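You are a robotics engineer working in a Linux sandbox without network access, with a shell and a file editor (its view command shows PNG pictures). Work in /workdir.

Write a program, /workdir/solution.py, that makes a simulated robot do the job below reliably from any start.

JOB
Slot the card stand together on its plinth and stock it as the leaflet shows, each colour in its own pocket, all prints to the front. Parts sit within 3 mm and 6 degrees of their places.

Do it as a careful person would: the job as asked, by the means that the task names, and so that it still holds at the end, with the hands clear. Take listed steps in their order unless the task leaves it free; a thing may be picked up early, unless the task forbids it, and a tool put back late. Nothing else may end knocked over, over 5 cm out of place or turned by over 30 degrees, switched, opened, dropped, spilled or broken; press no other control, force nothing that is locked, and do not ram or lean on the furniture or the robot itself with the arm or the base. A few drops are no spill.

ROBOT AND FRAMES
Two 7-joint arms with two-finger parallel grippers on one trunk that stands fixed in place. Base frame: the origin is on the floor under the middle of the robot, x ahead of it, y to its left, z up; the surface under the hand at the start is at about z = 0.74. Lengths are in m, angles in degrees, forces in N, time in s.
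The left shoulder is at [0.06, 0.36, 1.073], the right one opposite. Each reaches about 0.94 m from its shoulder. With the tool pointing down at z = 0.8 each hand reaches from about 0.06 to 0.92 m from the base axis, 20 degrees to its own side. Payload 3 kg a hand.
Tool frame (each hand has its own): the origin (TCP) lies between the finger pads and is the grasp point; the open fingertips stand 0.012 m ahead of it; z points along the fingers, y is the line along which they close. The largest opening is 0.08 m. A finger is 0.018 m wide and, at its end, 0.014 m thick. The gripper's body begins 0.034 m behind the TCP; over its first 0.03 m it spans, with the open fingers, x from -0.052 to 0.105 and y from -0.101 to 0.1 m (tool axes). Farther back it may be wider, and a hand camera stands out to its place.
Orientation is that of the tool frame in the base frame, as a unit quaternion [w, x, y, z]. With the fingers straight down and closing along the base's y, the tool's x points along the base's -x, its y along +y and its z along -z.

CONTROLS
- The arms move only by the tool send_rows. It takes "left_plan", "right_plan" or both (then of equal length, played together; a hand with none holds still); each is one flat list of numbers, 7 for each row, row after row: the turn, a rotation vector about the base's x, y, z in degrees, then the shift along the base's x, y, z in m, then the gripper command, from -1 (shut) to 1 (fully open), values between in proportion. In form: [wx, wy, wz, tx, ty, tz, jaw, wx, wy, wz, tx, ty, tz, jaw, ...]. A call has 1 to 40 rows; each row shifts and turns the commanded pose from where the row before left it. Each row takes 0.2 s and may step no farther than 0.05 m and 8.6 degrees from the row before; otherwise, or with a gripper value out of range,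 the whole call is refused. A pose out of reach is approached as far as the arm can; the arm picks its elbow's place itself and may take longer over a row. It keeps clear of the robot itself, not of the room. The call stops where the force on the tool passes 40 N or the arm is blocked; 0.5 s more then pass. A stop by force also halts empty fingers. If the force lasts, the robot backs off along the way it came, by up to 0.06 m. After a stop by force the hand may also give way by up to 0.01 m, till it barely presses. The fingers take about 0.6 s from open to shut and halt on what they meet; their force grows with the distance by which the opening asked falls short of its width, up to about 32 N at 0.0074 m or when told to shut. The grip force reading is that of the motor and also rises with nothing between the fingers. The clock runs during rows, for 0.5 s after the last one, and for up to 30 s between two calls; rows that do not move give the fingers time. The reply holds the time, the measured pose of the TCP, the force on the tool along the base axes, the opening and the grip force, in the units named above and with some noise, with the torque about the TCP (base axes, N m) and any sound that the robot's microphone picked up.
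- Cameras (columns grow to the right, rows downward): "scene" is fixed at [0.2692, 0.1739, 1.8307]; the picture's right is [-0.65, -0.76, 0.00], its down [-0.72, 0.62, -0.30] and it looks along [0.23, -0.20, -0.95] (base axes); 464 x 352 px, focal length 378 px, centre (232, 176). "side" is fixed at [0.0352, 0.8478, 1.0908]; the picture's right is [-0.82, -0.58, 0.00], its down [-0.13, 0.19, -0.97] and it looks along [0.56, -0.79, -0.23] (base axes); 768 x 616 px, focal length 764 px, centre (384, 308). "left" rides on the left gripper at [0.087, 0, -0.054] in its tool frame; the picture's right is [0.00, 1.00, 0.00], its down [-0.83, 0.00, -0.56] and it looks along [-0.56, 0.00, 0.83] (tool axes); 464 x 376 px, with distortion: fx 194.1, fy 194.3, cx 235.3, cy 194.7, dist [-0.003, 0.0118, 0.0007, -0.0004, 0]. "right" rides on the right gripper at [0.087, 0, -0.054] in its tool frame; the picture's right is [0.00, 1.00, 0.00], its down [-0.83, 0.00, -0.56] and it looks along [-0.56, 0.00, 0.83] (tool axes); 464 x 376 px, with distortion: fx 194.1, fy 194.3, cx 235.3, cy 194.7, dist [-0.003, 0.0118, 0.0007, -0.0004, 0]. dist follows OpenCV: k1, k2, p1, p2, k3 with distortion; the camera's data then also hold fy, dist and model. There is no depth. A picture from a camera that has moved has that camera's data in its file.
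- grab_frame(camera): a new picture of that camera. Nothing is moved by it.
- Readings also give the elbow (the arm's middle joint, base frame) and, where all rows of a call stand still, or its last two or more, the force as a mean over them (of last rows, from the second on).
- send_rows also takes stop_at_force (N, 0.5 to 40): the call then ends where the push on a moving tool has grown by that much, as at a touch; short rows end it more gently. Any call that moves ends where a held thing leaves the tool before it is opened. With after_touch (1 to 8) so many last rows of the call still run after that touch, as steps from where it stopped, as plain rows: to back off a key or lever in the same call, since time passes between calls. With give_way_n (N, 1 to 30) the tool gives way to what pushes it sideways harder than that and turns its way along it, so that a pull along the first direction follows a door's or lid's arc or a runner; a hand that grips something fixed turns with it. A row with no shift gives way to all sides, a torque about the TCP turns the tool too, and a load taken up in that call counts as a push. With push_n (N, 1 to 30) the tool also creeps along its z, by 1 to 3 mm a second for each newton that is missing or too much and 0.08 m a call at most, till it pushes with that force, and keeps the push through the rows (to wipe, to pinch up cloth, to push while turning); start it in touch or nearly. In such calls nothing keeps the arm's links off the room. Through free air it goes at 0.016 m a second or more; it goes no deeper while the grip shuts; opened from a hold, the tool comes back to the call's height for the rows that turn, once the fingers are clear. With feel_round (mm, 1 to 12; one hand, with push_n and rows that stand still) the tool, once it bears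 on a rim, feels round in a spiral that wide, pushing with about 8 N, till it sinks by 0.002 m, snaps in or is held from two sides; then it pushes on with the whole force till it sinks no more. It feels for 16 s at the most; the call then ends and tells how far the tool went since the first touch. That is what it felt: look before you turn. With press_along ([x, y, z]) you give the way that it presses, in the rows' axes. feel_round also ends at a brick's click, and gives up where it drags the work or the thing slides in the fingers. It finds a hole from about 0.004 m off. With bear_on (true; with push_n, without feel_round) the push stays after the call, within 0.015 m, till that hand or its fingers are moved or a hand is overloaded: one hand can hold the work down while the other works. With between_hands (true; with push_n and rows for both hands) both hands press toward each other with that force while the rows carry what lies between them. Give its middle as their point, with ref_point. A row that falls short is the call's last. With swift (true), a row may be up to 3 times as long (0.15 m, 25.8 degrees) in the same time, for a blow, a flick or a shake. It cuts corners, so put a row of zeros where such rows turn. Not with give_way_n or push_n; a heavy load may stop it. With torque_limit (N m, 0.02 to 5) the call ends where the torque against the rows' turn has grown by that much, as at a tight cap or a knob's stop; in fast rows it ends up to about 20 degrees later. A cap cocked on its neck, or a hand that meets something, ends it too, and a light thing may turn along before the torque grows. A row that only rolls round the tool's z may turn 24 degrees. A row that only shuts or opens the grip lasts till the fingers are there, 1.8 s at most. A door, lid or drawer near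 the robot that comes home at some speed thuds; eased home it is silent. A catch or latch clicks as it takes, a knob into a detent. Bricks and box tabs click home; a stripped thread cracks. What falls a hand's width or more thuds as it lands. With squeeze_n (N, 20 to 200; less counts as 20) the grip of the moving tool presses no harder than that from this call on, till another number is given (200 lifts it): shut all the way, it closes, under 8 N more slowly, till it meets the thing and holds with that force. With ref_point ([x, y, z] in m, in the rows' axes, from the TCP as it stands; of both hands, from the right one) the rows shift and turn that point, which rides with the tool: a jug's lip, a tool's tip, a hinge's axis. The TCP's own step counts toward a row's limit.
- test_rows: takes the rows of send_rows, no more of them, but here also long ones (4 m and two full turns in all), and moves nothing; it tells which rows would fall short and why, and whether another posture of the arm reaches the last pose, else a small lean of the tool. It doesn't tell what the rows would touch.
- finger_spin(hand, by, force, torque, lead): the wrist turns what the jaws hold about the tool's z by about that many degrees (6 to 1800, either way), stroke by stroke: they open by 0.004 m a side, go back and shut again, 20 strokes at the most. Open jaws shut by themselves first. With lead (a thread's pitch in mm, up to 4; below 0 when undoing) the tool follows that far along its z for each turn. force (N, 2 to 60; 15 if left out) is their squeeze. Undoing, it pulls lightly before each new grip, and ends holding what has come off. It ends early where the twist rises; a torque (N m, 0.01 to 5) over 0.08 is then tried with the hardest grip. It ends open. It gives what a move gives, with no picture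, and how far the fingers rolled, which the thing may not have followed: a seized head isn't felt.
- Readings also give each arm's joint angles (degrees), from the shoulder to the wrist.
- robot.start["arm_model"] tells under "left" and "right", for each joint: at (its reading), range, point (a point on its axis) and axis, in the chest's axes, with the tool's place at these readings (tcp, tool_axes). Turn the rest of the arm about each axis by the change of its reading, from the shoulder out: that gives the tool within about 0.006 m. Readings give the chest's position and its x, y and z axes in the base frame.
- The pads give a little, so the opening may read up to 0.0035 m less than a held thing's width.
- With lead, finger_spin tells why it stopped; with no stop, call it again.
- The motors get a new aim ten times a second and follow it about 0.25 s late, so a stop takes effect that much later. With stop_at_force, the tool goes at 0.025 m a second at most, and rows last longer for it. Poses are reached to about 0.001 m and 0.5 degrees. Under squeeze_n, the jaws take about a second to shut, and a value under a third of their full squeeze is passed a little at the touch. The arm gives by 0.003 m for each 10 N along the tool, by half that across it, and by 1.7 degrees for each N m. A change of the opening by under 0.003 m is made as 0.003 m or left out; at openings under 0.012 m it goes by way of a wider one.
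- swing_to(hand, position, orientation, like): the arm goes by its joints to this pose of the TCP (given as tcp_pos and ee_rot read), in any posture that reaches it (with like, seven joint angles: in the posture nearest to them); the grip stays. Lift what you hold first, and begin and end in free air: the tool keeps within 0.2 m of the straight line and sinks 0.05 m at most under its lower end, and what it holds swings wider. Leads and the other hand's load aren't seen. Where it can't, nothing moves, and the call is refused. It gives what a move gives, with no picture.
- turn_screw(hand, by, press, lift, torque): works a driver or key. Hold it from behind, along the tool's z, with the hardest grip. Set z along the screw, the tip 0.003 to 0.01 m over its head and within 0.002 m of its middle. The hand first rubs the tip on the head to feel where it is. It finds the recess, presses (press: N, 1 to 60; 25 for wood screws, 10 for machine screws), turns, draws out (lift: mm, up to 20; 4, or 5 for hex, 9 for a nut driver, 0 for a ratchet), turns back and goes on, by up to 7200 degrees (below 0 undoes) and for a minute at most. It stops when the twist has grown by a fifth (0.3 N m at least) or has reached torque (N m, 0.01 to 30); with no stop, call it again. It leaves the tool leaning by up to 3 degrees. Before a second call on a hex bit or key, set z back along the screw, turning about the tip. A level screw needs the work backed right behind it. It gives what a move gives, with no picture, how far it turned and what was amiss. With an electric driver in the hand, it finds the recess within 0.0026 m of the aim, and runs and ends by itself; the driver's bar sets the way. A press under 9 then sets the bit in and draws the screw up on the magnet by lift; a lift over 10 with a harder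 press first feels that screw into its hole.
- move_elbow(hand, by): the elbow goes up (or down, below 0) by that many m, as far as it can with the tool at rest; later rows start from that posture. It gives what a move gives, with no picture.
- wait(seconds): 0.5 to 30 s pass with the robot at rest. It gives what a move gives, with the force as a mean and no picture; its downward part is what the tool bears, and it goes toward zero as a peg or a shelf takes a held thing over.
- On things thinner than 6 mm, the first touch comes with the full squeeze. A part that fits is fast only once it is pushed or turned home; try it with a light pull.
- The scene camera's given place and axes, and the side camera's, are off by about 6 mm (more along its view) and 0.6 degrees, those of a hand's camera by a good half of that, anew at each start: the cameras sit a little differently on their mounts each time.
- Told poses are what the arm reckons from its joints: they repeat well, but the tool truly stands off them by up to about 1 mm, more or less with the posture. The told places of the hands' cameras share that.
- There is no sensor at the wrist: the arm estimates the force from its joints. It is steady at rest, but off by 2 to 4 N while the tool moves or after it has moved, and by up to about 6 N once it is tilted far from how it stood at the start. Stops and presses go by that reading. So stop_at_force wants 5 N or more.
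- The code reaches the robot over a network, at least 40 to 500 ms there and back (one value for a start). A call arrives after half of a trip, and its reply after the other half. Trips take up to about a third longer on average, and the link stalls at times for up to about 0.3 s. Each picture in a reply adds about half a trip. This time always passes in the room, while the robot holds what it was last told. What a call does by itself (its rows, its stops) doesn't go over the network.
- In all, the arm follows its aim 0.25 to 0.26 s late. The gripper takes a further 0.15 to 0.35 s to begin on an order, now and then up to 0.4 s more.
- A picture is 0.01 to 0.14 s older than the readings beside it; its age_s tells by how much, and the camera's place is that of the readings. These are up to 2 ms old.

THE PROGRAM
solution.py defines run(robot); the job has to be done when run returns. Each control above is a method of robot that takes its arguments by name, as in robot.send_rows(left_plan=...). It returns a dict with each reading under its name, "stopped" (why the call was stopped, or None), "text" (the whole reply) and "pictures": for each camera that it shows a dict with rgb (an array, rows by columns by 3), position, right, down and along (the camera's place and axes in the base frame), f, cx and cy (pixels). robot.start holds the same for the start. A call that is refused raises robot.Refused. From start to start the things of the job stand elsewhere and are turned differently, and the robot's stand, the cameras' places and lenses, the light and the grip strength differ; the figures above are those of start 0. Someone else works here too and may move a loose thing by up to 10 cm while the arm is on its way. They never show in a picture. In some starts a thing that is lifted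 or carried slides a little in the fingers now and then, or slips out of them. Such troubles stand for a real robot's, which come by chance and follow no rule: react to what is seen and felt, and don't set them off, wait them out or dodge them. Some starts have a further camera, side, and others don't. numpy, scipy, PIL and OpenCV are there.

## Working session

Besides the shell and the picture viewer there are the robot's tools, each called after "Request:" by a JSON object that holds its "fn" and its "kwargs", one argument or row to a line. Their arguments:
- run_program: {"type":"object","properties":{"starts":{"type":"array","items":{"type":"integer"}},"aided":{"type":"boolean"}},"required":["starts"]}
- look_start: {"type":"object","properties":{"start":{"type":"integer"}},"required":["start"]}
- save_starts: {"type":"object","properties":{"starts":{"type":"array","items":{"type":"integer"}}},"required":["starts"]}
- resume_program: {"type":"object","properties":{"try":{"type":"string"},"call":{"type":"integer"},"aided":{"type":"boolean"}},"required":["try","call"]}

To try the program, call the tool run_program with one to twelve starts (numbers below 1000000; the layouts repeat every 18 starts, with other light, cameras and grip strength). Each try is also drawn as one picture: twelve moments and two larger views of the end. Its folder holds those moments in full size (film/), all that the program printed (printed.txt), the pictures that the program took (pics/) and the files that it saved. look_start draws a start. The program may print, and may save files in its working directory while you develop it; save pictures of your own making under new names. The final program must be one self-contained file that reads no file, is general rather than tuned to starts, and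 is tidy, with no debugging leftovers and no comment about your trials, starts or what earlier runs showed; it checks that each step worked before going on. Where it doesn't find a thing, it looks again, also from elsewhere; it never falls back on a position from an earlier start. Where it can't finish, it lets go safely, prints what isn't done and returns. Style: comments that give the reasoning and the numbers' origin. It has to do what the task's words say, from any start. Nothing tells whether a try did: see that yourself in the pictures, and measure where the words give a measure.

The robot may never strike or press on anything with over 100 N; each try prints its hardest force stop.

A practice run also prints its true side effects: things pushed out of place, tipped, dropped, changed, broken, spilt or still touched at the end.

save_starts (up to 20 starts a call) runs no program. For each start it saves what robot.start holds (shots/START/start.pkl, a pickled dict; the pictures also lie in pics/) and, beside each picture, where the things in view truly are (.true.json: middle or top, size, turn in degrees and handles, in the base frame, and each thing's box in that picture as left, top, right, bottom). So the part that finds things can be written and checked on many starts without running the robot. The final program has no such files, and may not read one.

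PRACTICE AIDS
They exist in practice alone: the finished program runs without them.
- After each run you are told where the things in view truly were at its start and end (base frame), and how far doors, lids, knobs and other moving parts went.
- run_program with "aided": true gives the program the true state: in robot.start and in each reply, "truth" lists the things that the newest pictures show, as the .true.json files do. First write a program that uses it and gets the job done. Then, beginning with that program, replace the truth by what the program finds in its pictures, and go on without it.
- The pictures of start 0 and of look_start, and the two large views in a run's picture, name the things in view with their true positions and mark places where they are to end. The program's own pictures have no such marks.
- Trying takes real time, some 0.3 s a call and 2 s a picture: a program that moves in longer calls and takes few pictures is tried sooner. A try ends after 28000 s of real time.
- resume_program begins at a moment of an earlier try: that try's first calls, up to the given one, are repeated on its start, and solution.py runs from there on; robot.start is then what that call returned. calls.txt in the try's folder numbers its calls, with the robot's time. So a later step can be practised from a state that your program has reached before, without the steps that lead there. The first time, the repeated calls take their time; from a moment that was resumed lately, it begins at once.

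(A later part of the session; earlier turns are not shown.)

```bash
cd /workdir && sed -n 1,400p src/j_job.py
```

```text
# ---------------------------------------------------------------- handling the parts

STAND_OFF = 55  # mm before a grasp; no part reaches more than 30 mm past the TCP toward the palm
TOUCH = 9       # N; the force reading strays by 4 N, one way or the other as the arm turns back
HOME = 7.5      # mm; a part that hangs on an edge is at least 10 mm too high
# Where a part meets an edge it is tapped down at these offsets (mm, across and along its slot).
# A slot leaves 0.4 mm on either side, and the pictures are good to 1 mm, at worst to 3 mm.
RIM_TAPS = ((0.8, 0), (-0.8, 0), (0, 0), (1.6, 0), (-1.6, 0), (0, 1), (0, -1), (0.8, 1), (-0.8, -1),
            (0.8, -1), (-0.8, 1), (2.4, 0), (-2.4, 0))
NOTCH_TAPS = tuple((0, side * along) for along in (0.9, 1.8, 2.7, 3.6, 0.4, 1.3, 2.2) for side in (1, -1))


class Hands(Watch):
    """Picks parts up, sets them down and fits them into the stand."""

    def __init__(self, robot):
        super().__init__(robot)
        self.setbacks = []  # arms and tool poses that could not be reached

    def approach(self, arm, before, tool):
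        try:
            self.travel(arm, before, tool)
        except NoWay:
            self.setbacks.append((arm, tool))
            raise

    def pick(self, thing, move, views):
        arm, grasp = move.arm, move.grasp
        self.approach(arm, back(thing.T @ grasp.T, STAND_OFF), thing.T @ grasp.T)
        view = self.shoot(arm)
        play = self.play_of(thing, 1.5)
        if (self.still_there(thing, [view], play, refit=False) is False
                or not self.still_there(thing, views + [view], play)):
            raise Trouble(f"the {thing.name} has been moved")
        tool = thing.T @ grasp.T
        arm.jaws(move.opening)
        self.setbacks.append((arm, tool))  # until the grasp has worked
        arm.line(back(tool, 40))
        deeper = self.reach_in(thing, move, tool)
        self.grip(thing, move)
        self.setbacks.pop()
        thing.local = shift(z=-deeper) @ inv(grasp.T)
        arm.line(raised(arm.aim, 40), step=10)
        self.check_hold(thing)

    @staticmethod
    def reach_in(thing, move, tool):
        """The last stretch to a grasp. A pinch goes as deep as the ground allows, up to 4 mm more;
        returns how much that was."""
        arm, pinch = move.arm, move.grasp.pinch
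        touched = arm.line(back(tool, -4 * pinch), step=5 - 2 * pinch, stop_at_force=TOUCH - 2 * pinch)
        deeper = pinch * (inv(tool) @ arm.tool)[2, 3] / MM
        if touched and (not pinch or deeper < -3):
            raise Trouble(f"the fingers met something at the {thing.name}")
        if pinch:  # the fingertips are to skim the ground, not drag it
            arm.line(back(arm.aim, max((inv(tool) @ arm.aim)[2, 3] / MM - deeper, 0.5)))
        return deeper

    @staticmethod
    def grip(thing, move):
        """Packs are cartons and get the softest grip; the rest is solid and needs a firm one."""
        arm = move.arm
        arm.grasp, arm.lifted = move.grasp, -arm.tool[2, :3]
        arm.jaws(0, squeeze_n=20 if thing.shape is PACK else 200)
        if not arm.holds:
            raise Trouble(f"the fingers missed the {thing.name}")
        thing.attach(arm)

    @staticmethod
    def check_hold(thing):
        if not thing.parent.holds:
            raise Trouble(f"the {thing.name} has slipped out")

    def recover(self):
        """After a trouble: notes what has left the hands, and takes them up and clear."""
        for arm in self.arms:
            load = self.load(arm)
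            # The robot may report a slip only now, as a stop of the first move.
            with contextlib.suppress(Trouble):
                if load and not arm.holds:
                    self.lose(load)
                    arm.jaws(min(arm.grasp.width + 10, 80))
                    arm.line(raised(arm.aim, 50), step=15)
                elif (load or arm.opening) and self.room_to_things(arm, arm.joints, self.obstacles())[0] > 12:
                    continue
                elif load:
                    lifts = [raised(arm.aim, mm) for mm in range(10, 140, 10)]
                    room = self.room_to_things(arm, arm.model.solve(lifts, arm.joints)[0], self.obstacles())
                    arm.line(lifts[np.argmax(room > 12)], step=8)
                else:
                    arm.jaws(max(arm.opening, min(arm.gap + 10, 80)))
                    arm.line(back(arm.aim, STAND_OFF), step=10)

    @staticmethod
    def grip_play(thing, height=0.03):
        """The pads fix a part across the fingers; between them it can shift and turn. Its height
        keeps to the guess, since one rim of a 5 mm edge is easily taken for the other.
        A pinch fixes nothing so well."""
        if thing.parent.grasp.pinch:
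            return spread(2, 2.5)
        across, upward = abs(thing.local[1, :3]) > 0.7, abs(thing.T[2, :3]) > 0.7
        # Of the sign little more than its foot shows, which hardly tells a shift from a tilt.
        mm, degrees, height = (1.5, 1.2, 0.8) if thing.shape is SIGN else (2.5, 3, height)
        return spread(np.select([across, upward], [0.4, height], mm), np.where(across, degrees, 0.25))

    def find_in_hand(self, thing, views):
        """A part can turn between the pads, and slide by more than a fit spans: as far as the
        fingers reach over it, the way its weight pulls now or did when it was lifted."""
        arm, slides = thing.parent, [turn("y", 7), turn("y", -7)]
        for down in np.unique(np.round([-arm.tool[2, :3], arm.lifted], 1), axis=0):
            slides += [shift(*down * [mm, 0, mm]) for mm in (5.5, 11, 16.5, 21, 25, 29, -5.5)]
        # The sign's dark slot would pass for its foot; feel_foot sees to that part.
        rivals = [slide @ thing.local for slide in slides if thing.shape is not SIGN]
        self.best_guess(thing, views, self.grip_play(thing), rivals, self.grip_play(thing, 1))

    def feel_foot(self, sign, goal):
        """A touch on the plinth, just before the sign's slot, tells how far it has slid down."""
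        arm = sign.parent
        spot = self.scene.plinth.T @ shift(4, -5, SLOT_DEPTH) @ goal @ inv(sign.local)
        arm.line(raised(spot, 20))
        self.lower(arm, spot)
        slid = (arm.tool[2, 3] - spot[2, 3]) / MM + 0.5  # the pads stay pressed by 0.5 mm
        if slid > 2:
            sign.local = inv(arm.tool) @ raised(sign.T, -slid)
        arm.line(raised(arm.aim, 8))

    def measure(self, thing, arms):
        """Fits the stand and a part at it to a picture from each hand, the one that holds first."""
        plinth, views = self.scene.plinth, [self.shoot(arm) for arm in arms]
        held = thing.parent in self.arms
        seated = [part for part in self.scene.family(plinth) if part is not plinth and part is not thing]
        before = {part: part.local for part in seated + [plinth]}
        free = {plinth: STAND_PLAY, thing: self.grip_play(thing) if held else seat_play(thing),
                **{view.stand: spread(1, 0.15) for view in views[1:]},
                **{part: spread(0.3, 0.2) for part in seated}}
        sight = fit(views, [plinth, thing] + seated, free, self.scene.known())
        if sight[thing][0] < 0.85:
            (self.find_in_hand if held else self.find_in_seat)(thing, views)
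            sight = fit(views, [plinth, thing] + seated, free, self.scene.known(), (2, 1.5, 1.5))
        for part in seated:
            part.local = before[part]
        if share_of([sight[part] for part in before]) < 0.55:
            plinth.local = before[plinth]
            raise StandMoved("the stand is not as it was")
        if sight[thing][0] < 0.5:
            raise Trouble(f"the {thing.name} is not as it should be")
        return views

    def heights(self, thing, goal):
        """How far (mm) above its seat a part clears all of the stand, and the rim of its slot."""
        plinth, lifts = self.scene.plinth, np.arange(0, 130)
        stand = solids_of(self.scene.family(plinth))
        over = stand.clearance(thing.shape.boxes, [plinth.T @ shift(0, 0, lift) @ goal for lift in lifts])
        aside = stand.clearance(thing.shape.boxes, [plinth.T @ shift(2, -4.5, lift) @ goal for lift in lifts])
        return lifts[np.argmax(over > 6 * MM)], lifts[np.argmax(aside > 0)]

    def post_watcher(self, thing, tools):
        """The holding hand sees the part edge-on; the other one looks across its fingers.
        Returns the arms whose cameras see the part."""
        arm, across = thing.parent, tools[0][:3, 1]
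        marks = outline(thing, tools[0] @ thing.local)
        far_out = abs((marks - marks.mean(0)) @ np.cross(across, [0, 0, 1]))
        try:
            self.look_at(self.other(arm), marks[far_out >= np.median(far_out)], 0.18,
                         lambda d: 2 * min(abs(d @ across), 0.65), arm.model.solve(tools, arm.joints)[0])
        except NoWay:
            return [arm]
        return [arm, self.other(arm)]

    @staticmethod
    def lower(arm, tool):
        """Down till the part bears on something, which should be at this pose of the tool.
        The arm gives by 3 mm before the force tells. Says whether it did."""
        if arm.line(raised(tool, -7), step=2, stop_at_force=TOUCH):
            return True
        arm.line(tool)
        return False

    def tap_in(self, thing, taps, depth):
        """Taps a part that has met an edge down at one offset after another, till it sinks."""
        arm = thing.parent
        stuck, (along, across) = arm.aim, self.scene.plinth.T[:3, :2].T
        if thing.shape is CHEEK:
            along, across = across, along
        for a, b in taps:
            spot = pose((a * across + b * along) * MM) @ stuck
            arm.line(raised(arm.aim, 4), raised(spot, 4), raised(spot, 2))
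            self.lower(arm, raised(spot, -depth))
            if arm.tool[2, 3] < stuck[2, 3] - 4 * MM:
                break

    def insert(self, thing, move):
        arm, plinth = move.arm, self.scene.plinth
        goal = inv(plinth.T) @ move.goal
        clear, rim = self.heights(thing, goal)
        foot = np.array([thing.shape.low, thing.shape.low * [-1, -1, 1]])  # two opposite corners
        nudge, home = np.zeros(3), HOME

        def tool(up, rearward=0.0):
            return plinth.T @ shift(0, rearward, up) @ goal @ pose(nudge) @ inv(thing.local)

        def errors():
            return put(inv(plinth.T @ goal) @ thing.T, foot) - foot

        def height():
            return errors()[:, 2].max() / MM

        self.approach(arm, tool(max(clear + 15, 100)), tool(0))
        self.check_hold(thing)
        if self.still_there(plinth, [self.shoot(arm)], spread((2, 2, 1), (0.1, 0.1, 1)), refit=False) is False:
            raise StandMoved("the stand has been moved")
        arm.line(tool(clear + 15))
        arms = self.post_watcher(thing, [tool(rim), tool(0), tool(clear + 15), back(tool(0), STAND_OFF)])
        self.measure(thing, arms)
        if thing.shape is SIGN:
            self.feel_foot(thing, goal)
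        else:
            # Risers and boards behind a part rise higher than those before it, so it keeps shy of them.
            arm.line(tool(clear + 10, -1.5))
            if arm.line(tool(rim + 8, -1.5), step=4, stop_at_force=TOUCH):
                arm.line(raised(arm.aim, 6))
        for _ in range(4):
            self.measure(thing, arms)
            arm.line(tool(height()), tool(height() - 1.5))
            if not self.lower(arm, tool(0)) or height() > 2.5:
                self.measure(thing, arms)
            tilt = np.diff(errors()[:, 2])[0]
            if thing.shape is PACK:
                # A pack has 3.5 mm of room on either side, and turns in its soft grip on what it meets.
                nudge[0] -= np.clip(tilt, -2.5 * MM, 2.5 * MM)
            elif abs(tilt) < 4 * MM:
                # A board first enters the cheeks' notches, and then its own have to meet the cheeks.
                stages = [(RIM_TAPS, home, np.inf)]
                if thing in self.scene.boards:
                    stages = [(RIM_TAPS, BOARD_NOTCH + 7, np.inf), (NOTCH_TAPS, home, BOARD_NOTCH + 7)]
                for taps, low, high in stages:
                    if low < height() < high:
                        # Once it has hung, it must come clearly lower than that to count as home.
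                        home = min(home, height() - 3)
                        self.tap_in(thing, taps, height())
            if height() < home:
                break
            arm.line(raised(arm.aim, max(rim + 8 - errors()[:, 2].min() / MM, 6)), step=5)
        else:
            raise Trouble(f"the {thing.name} does not go in")
        # Let go, it sinks straight down and stands level; a slot leaves it no play to speak of.
        settled = goal @ pose(errors().mean(0) * [1, 1, 0] * (thing not in self.scene.racked))
        self.let_go(thing, move, plinth)
        thing.local = settled
        views = self.measure(thing, arms)
        for _ in range(2):
            off = (thing.T - plinth.T @ goal)[:3, 3] * [1, 1, 0]
            if thing in self.scene.racked or np.linalg.norm(off) < 1.4 * MM:
                break
            self.centre(thing, move, off)
            views = self.measure(thing, arms)
        return views

    def centre(self, thing, move, off):
        """Takes a part again just as it was let go, and moves it back by what it stands off its seat.
        Across the fingers the pads do about half of that by themselves."""
        arm, centred = move.arm, inv(thing.parent.T) @ pose(-off) @ thing.T
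        self.reach_in(thing, move, back(arm.aim, -STAND_OFF))
        self.grip(thing, move)
        across = arm.aim[:3, 1]
        tool = pose(across * (off @ across) / 2 - off) @ arm.aim
        arm.line(raised(arm.aim, 5), raised(tool, 5))
        self.lower(arm, tool)
        self.let_go(thing, move, self.scene.plinth)
        thing.local = centred

    def drag(self, thing, move):
        arm, tool = move.arm, thing.T @ move.grasp.T
        self.approach(arm, raised(tool, STAND_OFF), tool)
        if self.still_there(thing, [self.shoot(arm)], self.play_of(thing, 1.5), refit=False) is False:
            raise Trouble(f"the {thing.name} has been moved")
        arm.jaws(0)
        arm.line(raised(tool, 20))
        if not self.lower(arm, tool):
            raise Trouble(f"the fingers missed the {thing.name}")
        pressed = raised(arm.aim, -3.5)  # by the arm's give, that is some 12 N
        arm.line(pressed, move.goal @ inv(thing.T) @ pressed, step=5)
        thing.local = move.goal
        arm.line(raised(arm.aim, STAND_OFF), step=15)

    def set_down(self, thing, move):
        arm = move.arm

        def tool(up):
            return raised(move.goal, up) @ inv(thing.local)

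        self.approach(arm, tool(35), tool(0))
        self.check_hold(thing)
        # A flat part stands only if it is put down within 2 degrees of upright. A grasp keeps it
        # truer than pictures tell; after a pinch it takes two of them.
        if move.grasp.pinch:
            arms = self.post_watcher(thing, [tool(35), tool(0), back(tool(0), STAND_OFF)])
            self.find_in_hand(thing, [self.shoot(each) for each in arms])
        elif thing not in self.scene.racked:
            self.find_in_hand(thing, [self.shoot(arm)])
        arm.line(tool(30))
        if not self.lower(arm, tool(0)):
            self.lower(arm, tool(-8))
        self.let_go(thing, move, None)
        thing.local[2, 3] = move.goal[2, 3]  # however it hung in the fingers, it now stands on the ground

    def let_go(self, thing, move, base):
        self.check_hold(thing)
        move.arm.jaws(move.release)
        thing.attach(base)
        move.arm.line(back(move.arm.aim, STAND_OFF), step=15)


# ---------------------------------------------------------------- planning the moves

# In the plinth's frame: what the finished stand takes up, and where the hands work at it.
STAND_SPACE = boxes_mm([[-104, 104, -92, 92, 1, 200]])
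WORK_SPACE = boxes_mm([[-150, 150, -270, 110, -16, 200]])
MID_AIR = TABLE + 0.3  # a board held here clears the finished stand and the leaflet


class Planner(Hands):
    """Works out which arm is to move which part, by which grasp, and where to."""

    def rate(self, arm, tools, widths, obstacles, plays):
        """For tool poses round a part: a cost (infinite if the hand cannot come, open and lift there)
        and the best opening, which exceeds the part's width by one of the `plays`."""
        costs, openings = np.full(len(tools), np.inf), np.zeros(len(tools))
        steep = -tools[:, 2, 2] > STEEP
        for width, play in itertools.product(np.unique(widths), plays):
            opening, some = min(width + play, 80), np.nonzero(steep & (widths == width))[0]
            room = np.full(len(some), 40.0)
            for gap, stage in ((opening, tools), (width, tools), (opening, back(tools, 18)),
                               (opening, back(tools, 45)), (opening, raised(tools, 30))):
                if len(some):
                    room = np.minimum(room, obstacles.clearance(hand_boxes(gap), stage[some], 0.012) / MM)
                    some, room = some[room > 1], room[room > 1]
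            cost = 3 / room + 3 / (opening - width)
            better = cost < costs[some]
            costs[some[better]], openings[some[better]] = cost[better], opening
        some = np.nonzero(costs < np.inf)[0]
        if len(some):
            postures, reach = arm.model.solve(tools[some])
            balls, radii = arm.model.balls(postures)
            free = (obstacles.to_points(balls).min(2) - radii).min(1) > 0.01
            # Rows go well only near the usual posture: on the arm's own side, the elbow up.
            across = -arm.model.side * tools[some, 1, 3]
            odd = 8 * np.maximum(across - 0.15, 0) + np.maximum(abs(postures[:, 2]) / DEG - 25, 0) / 15
            for stage in (back(tools[some], STAND_OFF), raised(tools[some], 100)):
                postures, there = arm.model.solve(stage, postures)
                reach = np.minimum(reach, there)
                if (across > 0.1).any():
                    free &= self.room_between(arm, postures, self.parked[self.other(arm)]) > 10
            effort = 6 / np.maximum(reach, 3) + 1.5 * (1 + tools[some, 2, 2]) + odd
            costs[some] += np.where(free & (reach > 3), effort, np.inf)
        for tool in (tool for which, tool in self.setbacks if which is arm):
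            costs += 4 * np.exp(-np.linalg.norm((tools - tool)[:, :3] * [3, 3, 3, 30], axis=(1, 2)))
        return costs, openings

    def moves(self, arm, thing, start, goals, obstacles):
        """The moves of a part from `start` to one of the goals in one grasp, the best first.
        Without a start, the arm has the part in its hand."""
        if start is None:
            grasps = [arm.grasp._replace(T=inv(thing.local), cost=0)] if thing.parent is arm else []
        else:
            # Upright, a flat part is pinched only in order to lay it down.
            toppled = min(start[2, 2], goals[0][2, 2]) < 0.95
            grasps = grasps_for(thing.shape) + pinches_for(thing.shape) * int(toppled)
        holds = np.array([g.T for g in grasps]).reshape(-1, 4, 4)
        widths = np.array([g.width + g.spare for g in grasps])
        goals = np.asarray(goals)
        suits = (-(goals[:, None, 2, :3] * holds[:, :3, 2]).sum(2) > STEEP).any(0)
        costs, openings = np.where(suits, [g.cost for g in grasps], np.inf), np.zeros(len(grasps))
        if start is not None:
            more, openings[suits] = self.rate(arm, start @ holds[suits], widths[suits], obstacles, (18, 10, 6))
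            costs[suits] += more
        best = [i for i in np.argsort(costs)[:max(3000 // len(goals), 24)] if costs[i] < np.inf]
        if not best:
            return []
        pairs = np.array(list(itertools.product(best, range(len(goals)))))
        more, releases = self.rate(arm, goals[pairs[:, 1]] @ holds[pairs[:, 0]], widths[pairs[:, 0]], obstacles, (10, 6))
        total = costs[pairs[:, 0]] + more
        return [Move(total[k], arm, grasps[pairs[k, 0]], goals[pairs[k, 1]], openings[pairs[k, 0]], releases[k])
                for k in np.argsort(total) if total[k] < np.inf]

    def options(self, thing, start, goals, obstacles):
        """For each goal that one grasp can reach, the best move of either arm; the best first."""
        best = {}
        for move in sorted((m for arm in self.arms for m in self.moves(arm, thing, start, goals, obstacles)),
                           key=lambda move: move.cost):
            best.setdefault(move.goal.tobytes(), move)
        return list(best.values())

    def spots(self, thing, margin):
        """Places with much room round them, `margin` inside or outside the tray's edge. The nearer
        to the plinth the better, since both arms reach well there."""
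        scene = self.scene
        places = np.insert(grid(Scene.REGION, 0.015).reshape(-1, 2), 2, TABLE + 0.01, axis=1)
        places = places[scene.on_table(places) > 0.09]
        room = np.minimum(solids_of(scene.known(thing, scene.tray)).to_points(places).min(1),
```

```bash
cd /workdir && sed -n 400,770p src/j_job.py
```

```text
        room = np.minimum(solids_of(scene.known(thing, scene.tray)).to_points(places).min(1),
                          Solids([(WORK_SPACE, scene.plinth.T)]).to_points(places).min(1) + 0.04)
        inside, far = scene.on_tray(places), np.linalg.norm(places - scene.plinth.T[:3, 3], axis=1)
        places[:, 2] = TABLE + TRAY.high[2] * (inside > 0)
        score = np.minimum(room, 0.13) + 0.3 * np.minimum(abs(inside), 0.07) + 0.25 * (1 - far)
        score[(abs(inside) < margin) | (room < margin + 0.015)] = 0
        chosen = []
        while len(chosen) < 7 and score.any():
            chosen.append(places[score.argmax()])
            score[np.linalg.norm(places - chosen[-1], axis=1) < 0.11] = 0
        return chosen

    def rest_poses(self, thing, turns):
        """Poses for a part to be left in, level and clear of everything."""
        scene, obstacles, poses = self.scene, self.obstacles(thing, self.scene.tray), []
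        for rest in resting(thing.shape, *turns):
            margin = max(put(rest, thing.shape.corners)[:, :2].max(0).min() + 0.012, 0.03)
            for spot, yaw in itertools.product(self.spots(thing, margin), range(0, 360, 30)):
                T = pose(spot) @ turn("z", yaw + heading(scene.tray.T)) @ rest
                corners = put(T, thing.shape.corners)
                inside = scene.on_tray(corners)
                level = inside.min() > 0 if spot[2] > TABLE else inside.max() < -0.01
                if level and obstacles.clearance(thing.shape.hull, raised(T, 12))[0] > 10 * MM:
                    poses.append(T)
        return poses

    def route(self, thing, start, goals, obstacles, stops):
        """The cost of getting a part to a goal with so many stops to regrasp it, and the first move.
        At the last stop it stands upright; at the one before it may lie on any side."""
        if stops == 0:
            return next(((move.cost, move) for move in self.options(thing, start, goals, obstacles)), (np.inf, None))
        axes = {PACK: "xy", CHEEK: "y"}.get(thing.shape, "x")
        turns = [np.eye(4)] if stops == 1 else [turn(axis, angle) for axis in axes for angle in (90, -90)]
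        rests, routes = self.rest_poses(thing, turns), []
        for move in (self.options(thing, start, rests, obstacles) if rests else [])[:12 * stops]:
            routes.append((move.cost + self.route(thing, move.goal, goals, obstacles, stops - 1)[0], move))
            if sum(cost < np.inf for cost, _ in routes) == 3:
                break
        return min(routes, key=lambda route: route[0], default=(np.inf, None))

    def start_of(self, thing):
        return None if thing.parent in self.arms else thing.T

    def first_move(self, thing, goals, *without):
        """The first move of the shortest good route, or None."""
        obstacles, start = self.obstacles(thing, *without), self.start_of(thing)
        direct, move = self.route(thing, start, goals, obstacles, 0)
        if thing.shape is PACK and not thing.read and thing.T[2, 2] < 0.9:
            direct = np.inf  # stood up first, it can be read
        if move is None and thing.shape in BOARDS and thing.T[2, 2] < 0.95:
            return self.meeting(thing, goals, obstacles)
        # Beyond a cost of 5, a grasp is close to what the arm or the gaps allow. A flat part
        # topples easily, so it is put down only for more cause.
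        for stops in (1, 2) if direct > 5 + 3 * (thing in self.scene.racked) else ():
            cost, other = self.route(thing, start, goals, obstacles, stops)
            if min(cost, direct) < np.inf:
                return move if direct < cost - 1 else other
        return move

    def meeting(self, board, goals, obstacles):
        """A pinched board cannot be stood up, as the hand would have to lie level. This move holds it
        out in mid-air, tilted half way, for the other hand to take. None if there is no such move."""
        places = [pose([0.52, y, MID_AIR]) @ turn("z", yaw) @ turn("x", tilt) @ pose(-board.shape.middle)
                  for y in (-0.07, 0.07) for yaw in range(0, 360, 30) for tilt in (50, -50)]
        routes = []
        for move in self.options(board, self.start_of(board), places, obstacles):
            posture = move.arm.model.solve(move.goal @ move.grasp.T)[0][0]
            take = self.taking(self.other(move.arm), board, move.goal, posture, goals, obstacles, 15)
            routes += [(move.cost + take.cost, move)] if take else []
            if len(routes) == 4:
                break
        return min(routes, key=lambda route: route[0], default=(0, None))[1]

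    def taking(self, arm, board, start, other_posture, goals, obstacles, room):
        """The move by which an arm takes a board from the other one, `room` mm clear of that."""
        moves = [move for move in self.moves(arm, board, start, goals, obstacles) if not move.grasp.pinch]
        if not moves:
            return None
        tools = start @ np.array([move.grasp.T for move in moves])
        postures = arm.model.solve(tools)[0]
        rooms = np.min([self.room_between(arm, stage, other_posture, board)
                        for stage in (postures, arm.model.solve(back(tools, 90), postures)[0])], 0)
        return next((move for move, mm in zip(moves, rooms) if mm > room), None)

    def aside(self, thing, *without):
        """A move that gets a part out of the way, or None."""
        obstacles = self.obstacles(thing, *without)
        for axis, angles in (("x", [0]), ("x", [90, -90]), ("y", [90, -90]), ("y", [180])):
            turns = [turn(axis, angle) for angle in angles]
            rests = [T for T in self.rest_poses(thing, turns) if apart(T, thing.T)[0] > 50 or thing.parent]
            for move in self.options(thing, self.start_of(thing), rests, obstacles) if rests else []:
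                return move
        return None

    def slides(self, thing):
        """Shifts of 20 to 160 mm along the table, on which a part meets nothing."""
        obstacles = Solids(self.standing(thing) + [(RACK_POSTS, self.scene.rack.T)])
        found = []
        for way in np.arange(0, 360, 20) * DEG:
            shifts = np.array([shift(mm * np.cos(way), mm * np.sin(way)) for mm in range(0, 170, 10)])
            room = obstacles.clearance(thing.shape.boxes, raised(shifts @ thing.T, 3))
            inside = self.scene.on_table(put(thing.T, thing.shape.middle) + shifts[:, :3, 3])
            free = (room > min(room[0], 0) - MM) & (inside >= min(inside[0], 0.05))
            found += list(shifts[:np.argmin(np.r_[free, False])][2::2])
        return found

    def ease(self, thing, shifts, obstacles):
        """For each shift of a part, how many of about 50 grasps the arms could then get at."""
        grasps = [g for g in grasps_for(thing.shape) + pinches_for(thing.shape) if -(thing.T @ g.T)[2, 2] > STEEP]
        grasps = grasps[::len(grasps) // 100 * 2 + 1]
        tools = np.array([T @ thing.T @ grasp.T for T in shifts for grasp in grasps]).reshape(-1, 4, 4)
        widths = np.tile([grasp.width + grasp.spare for grasp in grasps], len(shifts))
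        costs = np.array([self.rate(arm, tools, widths, obstacles, (10,))[0] for arm in self.arms])
        return (costs < np.inf).reshape(2, len(shifts), len(grasps)).sum((0, 2))

    def dragging(self, thing):
        """A move that drags a lying part to where it is easier to grasp, or None.
        Shut fingertips pressed on its middle need far less room than any grasp."""
        points, normals = thing.shape.skin(12)
        top = put(thing.T, points[normals @ thing.T[2, :3] > 0.9 * np.linalg.norm(normals, axis=1)])
        if thing.parent or thing.T[2, 2] > 0.5 or not len(top):
            return None
        spot = top[np.linalg.norm(top - top.mean(0), axis=1).argmin()]
        tools = np.array([pose(spot) @ turn("z", yaw) @ turn("y", lean) @ back(DOWN, 12 + abs(lean) / 6)
                          for yaw in range(0, 360, 20) for lean in (0, 20, -20)])
        obstacles, shifts = self.obstacles(thing), np.array([np.eye(4)] + self.slides(thing))
        # Each 0.1 m of the way has to be worth another grasp.
        gain = self.ease(thing, shifts, obstacles) - 10 * np.linalg.norm(shifts[:, :3, 3], axis=1)
        for slide in shifts[np.argsort(-gain)[:min((gain > gain[0]).sum(), 20)]]:
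            costs = np.array([sum(self.rate(arm, between(np.eye(4), slide, share) @ tools, np.zeros(len(tools)),
                                            obstacles, (6,))[0] for share in (0, 0.33, 0.67, 1))
                              for arm in self.arms])
            if costs.min() < np.inf:
                arm, tool = np.unravel_index(costs.argmin(), costs.shape)
                return Move(0, self.arms[arm], Grasp(inv(thing.T) @ tools[tool], 0, 0), slide @ thing.T, 0, 0)
        return None

    def unblock(self, thing, plan, depth=2):
        """The part to move first, and its move: `plan` for the thing itself if that gives one,
        else a drag, else a move of a neighbour without which the plan would work."""
        move = plan() or self.dragging(thing)
        if move:
            return thing, move
        for blockers in self.neighbours(thing) if depth and thing.parent not in self.arms else ():
            if plan(*blockers):
                for other in blockers:
                    with contextlib.suppress(NoWay):
                        return self.unblock(other, functools.partial(self.aside, other), depth - 1)
        raise NoWay(f"there is no way to grasp the {thing.name}")

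    def neighbours(self, thing):
        """Groups of parts that may be in the way of a thing, the fewest and nearest first: loose ones,
        then those in the rack, then packs that are already in their pockets."""
        scene = self.scene
        places = [thing.T[:3, 3], scene.plinth.T[:3, 3]]
        racked = [part for part in scene.racked if part.parent is scene.rack]
        for parts in (self.loose_things(), racked, [pack for pack in scene.packs if pack.parent is scene.plinth]):
            others = sorted((other for other in parts if other is not thing),
                            key=lambda other: np.linalg.norm(other.T[:3, 3] - places, axis=1).min())
            for count in (1, 2, 3, 5):
                yield from itertools.combinations(others[:max(count, 5 - count)], min(count, len(others)) or 1)

    def next_move(self, thing, seat):
        """The part to move next so as to seat this one, and its move."""
        held = next((load for load in map(self.load, self.arms) if load), None)
        stand = Solids([(STAND_SPACE, self.scene.plinth.T)])
        strays = [other for other in self.loose_things()
                  if other is not thing and stand.clearance(other.shape.boxes, other.T)[0] < 0]
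        if held is thing or not (held or strays):
            return self.unblock(thing, functools.partial(self.first_move, thing, self.goals(thing, seat)))
        stray = held or max(strays, key=lambda other: other.T[2, 3])
        return self.unblock(stray, functools.partial(self.aside, stray))

    def goals(self, thing, seat):
        both_ways = thing in self.scene.boards + self.scene.shelves
        return [self.scene.plinth.T @ seat @ turn("z", yaw) for yaw in (0, 180)[:1 + both_ways]]


# ---------------------------------------------------------------- the job

class Job(Planner):
    def __init__(self, robot):
        super().__init__(robot)
        self.done = []  # parts and their seats

    def is_seated(self, thing, seat):
        """Within the task's 3 mm and 6 degrees, less what the pictures may be off."""
        middle = pose(thing.shape.middle)
        return thing.parent is self.scene.plinth and any(
            mm < 2.8 and degrees < 4.5 for mm, degrees in
            (apart(goal @ middle, thing.T @ middle) for goal in self.goals(thing, seat)))

    def advance(self, thing, seat):
        """One move that brings a part nearer to its seat."""
        for lost in [part for part in self.scene.things if part.local is None]:
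            self.search(lost)
        try:
            moved, move = self.next_move(thing, seat)
        except NoWay:
            if not any(map(self.load, self.arms)):  # things may not lie as they were last seen
                self.review(self.inspect(thing, self.arm_for(thing.T[:3, 3])), thing)
            moved, move = self.next_move(thing, seat)
        if moved.parent not in self.arms:
            views = self.inspect(moved, move.arm)
            self.review(views, moved)
            if self.is_seated(thing, seat):
                return
            seen, (moved, move) = moved, self.next_move(thing, seat)
            views = views if moved is seen else self.inspect(moved, move.arm)
            if not move.grasp.width:
                return self.drag(moved, move)
            self.pick(moved, move, views)
        if moved is thing and any(apart(move.goal, goal)[0] < 10 for goal in self.goals(thing, seat)):
            views = self.insert(thing, move)
            if thing.shape is PACK:
                self.read_label(thing, move.arm, views)
            if thing.shape is SIGN:  # the hand that put it in hides most of it
                self.inspect(thing, move.arm)
            if thing in self.scene.racked and self.is_seated(thing, seat):
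                # A slot leaves less play than the measurement has error.
                thing.local = min((seat, seat @ turn("z", 180)), key=lambda T: apart(T, thing.local)[1])
        elif put(move.goal, moved.shape.middle)[2] > MID_AIR - 0.01:
            self.hand_over(moved, move, self.goals(thing, seat))
        else:
            self.set_down(moved, move)

    def hand_over(self, board, move, goals):
        giver, taker = move.arm, self.other(move.arm)
        self.approach(giver, *[move.goal @ inv(board.local)] * 2)
        self.check_hold(board)
        views = [self.shoot(giver)] + self.look_round(
            taker, outline(board), 0.22, 2, lambda d: min(abs(d @ board.T[:3, 1]), 0.6), [giver.joints])
        # Caught by a notch it turns by up to 20 degrees, and its weight may make it droop.
        turns = [turn("z", a) @ turn("y", b) for a in range(-20, 21, 5) for b in (0, 7, -7)]
        self.best_guess(board, views, spread(3, 4), [T @ board.local for T in turns], spread(3, 4))
        if not self.still_there(board, views, spread(2, 2)):
            raise Trouble(f"the {board.name} is not as it should be")
        take = self.taking(taker, board, board.T, giver.joints, goals, self.obstacles(board), 5)
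        if not (take and self.go_round(taker, back(board.T @ take.grasp.T, 90),
                                       taker.model.solve(board.T @ take.grasp.T)[0][0])):
            self.setbacks.append((giver, giver.tool))
            raise NoWay(f"the {taker.name} hand cannot get at the {board.name}")
        self.still_there(board, views + [self.shoot(taker)], spread(2, 2))
        taker.jaws(take.opening)
        self.check_hold(board)
        self.reach_in(board, take, board.T @ take.grasp.T)
        self.grip(board, take)
        board.local = inv(take.grasp.T)
        giver.jaws(giver.gap + 6)  # no wider, or the finger in the notch would push the board
        giver.line(back(giver.aim, 90), step=15)

    def put_away(self):
        for load in filter(None, map(self.load, self.arms)):
            self.set_down(*self.unblock(load, functools.partial(self.aside, load)))

    def attempt(self, step, *arguments):
        """Tries a step up to three times; there is nothing more to be done if it keeps failing."""
        for _ in range(3):
            try:
                return step(*arguments)
            except Trouble:
                self.recover()

    def install(self, thing, seat):
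        troubles, thing.seat = [], seat
        for _ in range(30):
            try:
                self.advance(thing, seat)
                if self.is_seated(thing, seat):
                    return
            except Trouble as trouble:
                troubles.append(str(trouble))
                repeats = troubles.count(str(trouble))
                self.recover()
                if len(troubles) >= 12 or repeats >= 6:
                    raise
                if isinstance(trouble, StandMoved):
                    self.search_base(self.scene.plinth)
                elif repeats % 2 == 0:  # the way the part is held may be to blame
                    self.attempt(self.put_away)
        raise Trouble(f"the {thing.name} does not come to sit in its place")

    def steps(self):
        """Parts and their seats in the leaflet's order. Where it leaves a choice, among the shelves
        and between the packs of a row, the one that is easiest to get at comes first."""
        scene, places = self.scene, seats()
        yield from zip(scene.cheeks + scene.boards, places)
        shelves = list(scene.shelves)
        for seat in places[8:5:-1]:
            shelf, _ = self.easiest([(shelf, seat) for shelf in shelves])
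            shelves.remove(shelf)
            yield shelf, seat
        yield scene.sign, places[9]
        for row in (0, 2, 4):
            pair = list(zip(self.stock[row:row + 2], places[10 + row:]))
            first = self.easiest(pair)
            yield from sorted(pair, key=lambda step: step[0] is not first[0])

    def easiest(self, steps):
        def cost(step):
            thing = step[0]
            return self.route(thing, thing.T, self.goals(*step), self.obstacles(thing), 0)[0]

        return min(steps, key=cost)

    def check_stand(self):
        """A last look at the whole stand from the front, and a closer one at what seems amiss."""
        plinth, views = self.scene.plinth, []
        front = -plinth.T[:3, 1]
        marks = np.concatenate([outline(thing) for thing in self.stock + [self.scene.sign]])
        for arm in self.arms:
            views += self.look_round(arm, marks, 0.24, 1, lambda d: 2 * min(d @ front, 0.6))
        parts = [thing for thing, _ in self.done]
        free = {plinth: STAND_PLAY, **{thing: spread(0.3, 0.2) for thing in parts},
                **{view.stand: spread(1, 0.15) for view in views}}
        before = [thing.local for thing in parts]
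        sight = fit(views, [plinth] + parts, free, self.scene.known())
        for thing, local in zip(parts, before):
            thing.local = local
        for thing in self.scene.shelves + self.stock:
            if sight[thing][1] > 25:
                self.find_in_seat(thing, views)
        for pack in self.stock:
            self.scene.read_print(pack, views)
        for thing, seat in self.done:
            if sight[thing][0] < 0.4 and sight[thing][1] > 40 or not self.is_seated(thing, seat):
                self.inspect(thing, self.arm_for(thing.T[:3, 3]))

    def unseated(self):
        return [(thing, seat) for thing, seat in self.done if not self.is_seated(thing, seat)]

    def build(self):
        for yaw in (0, 35, -35):
            try:
                self.survey(yaw)
                break
            except Trouble:
                self.recover()
                if yaw < 0:
                    raise
        for step in self.steps():
            self.install(*step)
            self.done.append(step)
        self.check_stand()
        for _ in range(12):  # to get at one part, others may have to come out again
            if not self.unseated():
                return
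            self.install(*self.unseated()[0])
        raise Trouble("parts keep coming out of their places")

    def left_over(self):
        scene = self.scene
        seated = [thing for thing, seat in self.done if self.is_seated(thing, seat)]
        return [thing.name for thing in scene.racked + scene.shelves + scene.packs if thing not in seated]

    def stand_clear(self):
        """Puts down what a hand still holds, and takes both hands away."""
        self.attempt(self.put_away)
        for arm in self.arms:
            self.attempt(self.park, arm)


def run(robot):
    job = Job(robot)
    try:
        job.build()
    except Trouble as trouble:
        print(f"Stopped, since {trouble}. Not done: {', '.join(job.left_over()) or 'the last check'}.")
    job.stand_clear()
```

```bash
cd /workdir && cat src/f_arm.py src/h_plan.py
```

```text
# ---------------------------------------------------------------- moving one arm

class Trouble(Exception):
    """A step did not work out; the text says how."""


class NoWay(Trouble):
    """An arm cannot get somewhere; it has touched nothing in trying."""


class Arm(Link):
    """Keeps the commanded pose of one hand, since rows are steps from that pose."""

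    parent = None

    def __init__(self, robot, name, readings):
        self.robot, self.name, self.readings = robot, name, readings
        chest = pose(readings["chest position"], np.array(readings["chest axes"]).T)
        self.model = Kinematics(robot.start["arm_model"][name], chest)
        self.aim = self.tool
        self.opening = round(self.gap)  # asked, in mm
        self.grasp = None               # by which it took a part last
        self.lifted = np.zeros(3)       # where "down" was in the tool frame as it took that part
        self.mount = Mount()

    @property
    def tool(self):
        w, x, y, z = self.readings[self.name + "_ee_rot"]
        return pose(self.readings[self.name + "_tcp_pos"], Rotation.from_quat([x, y, z, w]).as_matrix())

    local = tool

    @property
    def joints(self):
        return np.array(self.readings[self.name + "_joint angles"]) * DEG

    @property
    def gap(self):
        return self.readings[self.name + "_finger_gap"] / MM

    @property
    def holds(self):
        """The pads give, so the opening reads up to 3.5 mm less than the part's width."""
        return -3.5 < self.gap - self.grasp.width < 2

    def rows(self, poses, **options):
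        """One row for each pose. Returns whether a touch that was asked for ended them."""
        for first in range(0, len(poses), 40):
            plan, passed = [], [self.aim]
            for T in poses[first:first + 40]:
                # The robot rounds rows to four decimals; the aim follows the rounded steps.
                spin = Rotation.from_matrix(T[:3, :3] @ self.aim[:3, :3].T).as_rotvec(degrees=True).round(4)
                step = (T[:3, 3] - self.aim[:3, 3]).round(4)
                self.aim = pose(self.aim[:3, 3] + step,
                                Rotation.from_rotvec(spin, degrees=True).as_matrix() @ self.aim[:3, :3])
                passed.append(self.aim)
                plan += [*spin, *step, min(self.opening / 40 - 1, 1)]
            reply = self.robot.send_rows(**{self.name + "_plan": [float(v) for v in plan]}, **options)
            self.readings.update(reply)
            why = reply["stopped"] or ""
            if "as much as was asked" in why:
                # After a touch the aim lies on the rows' line, after other stops at the tool.
                line = [between(A, B, s) for A, B in zip(passed, passed[1:]) for s in np.linspace(0, 1, 21)]
                self.aim = min(line, key=lambda T: np.hypot(*apart(T, self.tool))) if "line" in why else self.tool
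                return True
            if why or any("out of reach" in key for key in reply):
                self.aim = self.tool
                raise self._trouble(why)
        return False

    def _trouble(self, why):
        return Trouble(why.split(";")[0]) if why else NoWay(f"the {self.name} hand cannot get there")

    def line(self, *goals, step=30, **options):
        """Straight through the goals, at `step` mm and at most 8 degrees a row."""
        poses, here = [], self.aim
        for goal in goals:
            mm, degrees = apart(here, goal)
            count = int(max(mm / step, degrees / min(8, step))) + 1
            poses += [between(here, goal, (i + 1) / count) for i in range(count)]
            here = goal
        return self.rows(poses, **options)

    def jaws(self, opening, **options):
        self.opening = opening
        self.rows([self.aim], **options)

    def swing(self, goal, posture):
        """By the joints to a pose. Says whether the robot took that on."""
        x, y, z, w = Rotation.from_matrix(goal[:3, :3]).as_quat()
        try:
            reply = self.robot.swing_to(hand=self.name, position=goal[:3, 3].tolist(),
                                        orientation=[float(v) for v in (w, x, y, z)],
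                                        like=(posture / DEG).tolist())
        except self.robot.Refused:
            return False
        self.readings.update(reply)
        self.aim = goal
        if reply["stopped"] or max(apart(goal, self.tool)) > 4:
            self.aim = self.tool
            raise self._trouble(reply["stopped"])
        return True
# ---------------------------------------------------------------- choosing grasps

# The tool in the part's frame, the width held (mm), whether that is a pinch of a flat part's edges,
# and how much wider than usual the fingers have to come (mm).
Grasp = collections.namedtuple("Grasp", "T width cost pinch spare", defaults=(False, 0))
Move = collections.namedtuple("Move", "cost arm grasp goal opening release")
STEEP = np.cos(63 * DEG)  # tilted farther from straight down, the wrist comes near the table


@functools.lru_cache(maxsize=None)
def grasps_for(shape):
    """Ways to hold a part. The fingers close along its x or y axis, and lean about that axis.
    The pads reach 12 mm past the TCP, so a TCP level with an edge still has 12 mm of hold."""
    top = shape.high[2] / MM
    if shape is CHEEK:  # by the third step, the nearest to its middle that the palm allows
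        ways = [("x", 5, (0, 36, STEP_TOP[3] - depth), lean, abs(lean) / 20 - depth / 20)
                for depth in (12, 7) for lean in (0, 15, -15, 30, -30)]
    elif shape is SIGN:  # by its ends, as a hand round its faces would foul the boards
        ways = [("x", 70, (0, 0, top - depth), lean, abs(lean) / 60 - depth / 20)
                for depth in (10, 6, 2) for lean in (0, 15, -15, 25, -25, 30, 35, -35, 45, -45)]
        # Set toward the front, the palm clears the front shelf with less lean.
        ways += [("x", 70, (0, -front, top - 10), lean, lean / 60 + front / 8 - 0.5)
                 for front, lean in ((9, 13), (9, 16), (7, 19))]
    elif shape is SHELF:  # by its divider
        ways = [("x", 5, (0, 0, top - depth), lean, abs(lean) / 60 - depth / 20)
                for depth in (12, 7, 2) for lean in (0, 12, -12, 22, -22, 32, -32)]
    elif shape is PACK:  # by its faces, or else across its 76 mm, which the jaws just clear
        ways = [("y", 24, (x, 0, z), lean, abs(x) / 60 + max(abs(z) - 38, 0) / 25)
                for x in (0, 14, -14, 28, -28) for z in (49.5, 44, 37, 25, 0, -25, -37)
                for lean in range(-165, 181, 15)]
        ways += [("x", 76, (0, y, z), lean, 1 + abs(y) / 12 + abs(z) / 80)
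                 for y in (0, 5, -5, 9, -9, 13, -13, 16, -16) for z in (40, 25, 0, -25, -40)
                 for lean in range(-165, 181, 15)]
    else:
        ways = [("y", 5, (x, 0, top - depth), lean, abs(x) / 25 + abs(lean) / 20 - depth / 20)
                for depth in (11, 7, 4, 1, -1) for x in (0, 30, -30, 60, -60, 80, -80) for lean in (0, 15, -15)]
    grasps = [Grasp(shift(*point) @ turn(axis, lean) @ turn("z", flip + 90 * (axis == "x")) @ DOWN, width, cost)
              for axis, width, point, lean, cost in ways for flip in (0, 180)]
    room = Solids([(shape.boxes, np.eye(4))]).clearance(PALM, [grasp.T for grasp in grasps])
    return [grasp for grasp, mm in zip(grasps, room / MM) if mm > 4]


@functools.lru_cache(maxsize=None)
def pinches_for(shape):
    """Ways to take a flat part that lies: by two of its edges, the fingertips 2 mm short of its
    underside. A hand that is pitched toward the part's top can then stand it up. Each way has a
    frame whose x axis joins the two edges."""
    ways = []
    if shape is SIGN:
        ways = [(shift(0, 0, 22 + pitch / 5), 70, pitch, 0) for pitch in (0, 30, 38, 45, -45)]
    elif shape is CHEEK:  # between the top riser and the rear edge, or else between a step and the foot
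        ways = [(shift(0, 44.45, 80) @ turn("z", 90), 47.1, pitch, 0) for pitch in (0, 30, 38, 45, -30)]
        ways += [(shift(0, y, top / 2) @ turn("z", 90) @ turn("y", 90), top, pitch, 0)
                 for y, top in ((-30, STEP_TOP[1]), (2, STEP_TOP[2])) for pitch in (0, 30, -30)]
    elif shape in BOARDS:
        # Most boards are too tall for the jaws, but one finger's corner catches in a notch by 3 mm
        # while the other bears on the end. The board then turns a little, and the gap shrinks.
        ways = [(turn("z", end) @ shift(89.2, 0, 2.5) @ turn("y", -30), 27.5, 0, 16) for end in (0, 180)]
        ways += [(shift(x, 0, 29) @ turn("y", 90), 58, 0, 0) for x in (86, -86, 50, -50) if shape is BOARDS[0]]
    return [Grasp(T @ turn("z", face) @ shift(y=0.5 - 12 * np.cos(pitch * DEG) - 9 * abs(np.sin(pitch * DEG)))
                  @ turn("x", 90 - pitch) @ turn("z", flip + 90) @ DOWN, width, 3 + spare / 8, True, spare)
            for T, width, pitch, spare in ways for face in (0, 180) for flip in (0, 180)]


def seats():
    """Where the flat parts and the shelves belong, in the plinth's frame and in the leaflet's
    order, and then the six pockets."""
    level = [z - SLOT_DEPTH for z in STEP_TOP[1:4]]
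    rows = [CHEEK_Y + (a + b) / 2 for a, b in zip(NOTCH_Y, NOTCH_Y[1:])]
    return ([shift(x, CHEEK_Y, -SLOT_DEPTH) for x in (CHEEK_X, -CHEEK_X)]
            + [shift(0, CHEEK_Y + y, floor - BOARD_NOTCH - SLOT_DEPTH) for y, floor in zip(NOTCH_Y, NOTCH_FLOOR)]
            + [shift(0, y, z) for y, z in zip(rows, level)] + [shift(0, SIGN_Y, -SLOT_DEPTH)]
            + [shift(x, y, z + 55) for y, z in zip(rows, level) for x in (-44, 44)])
```

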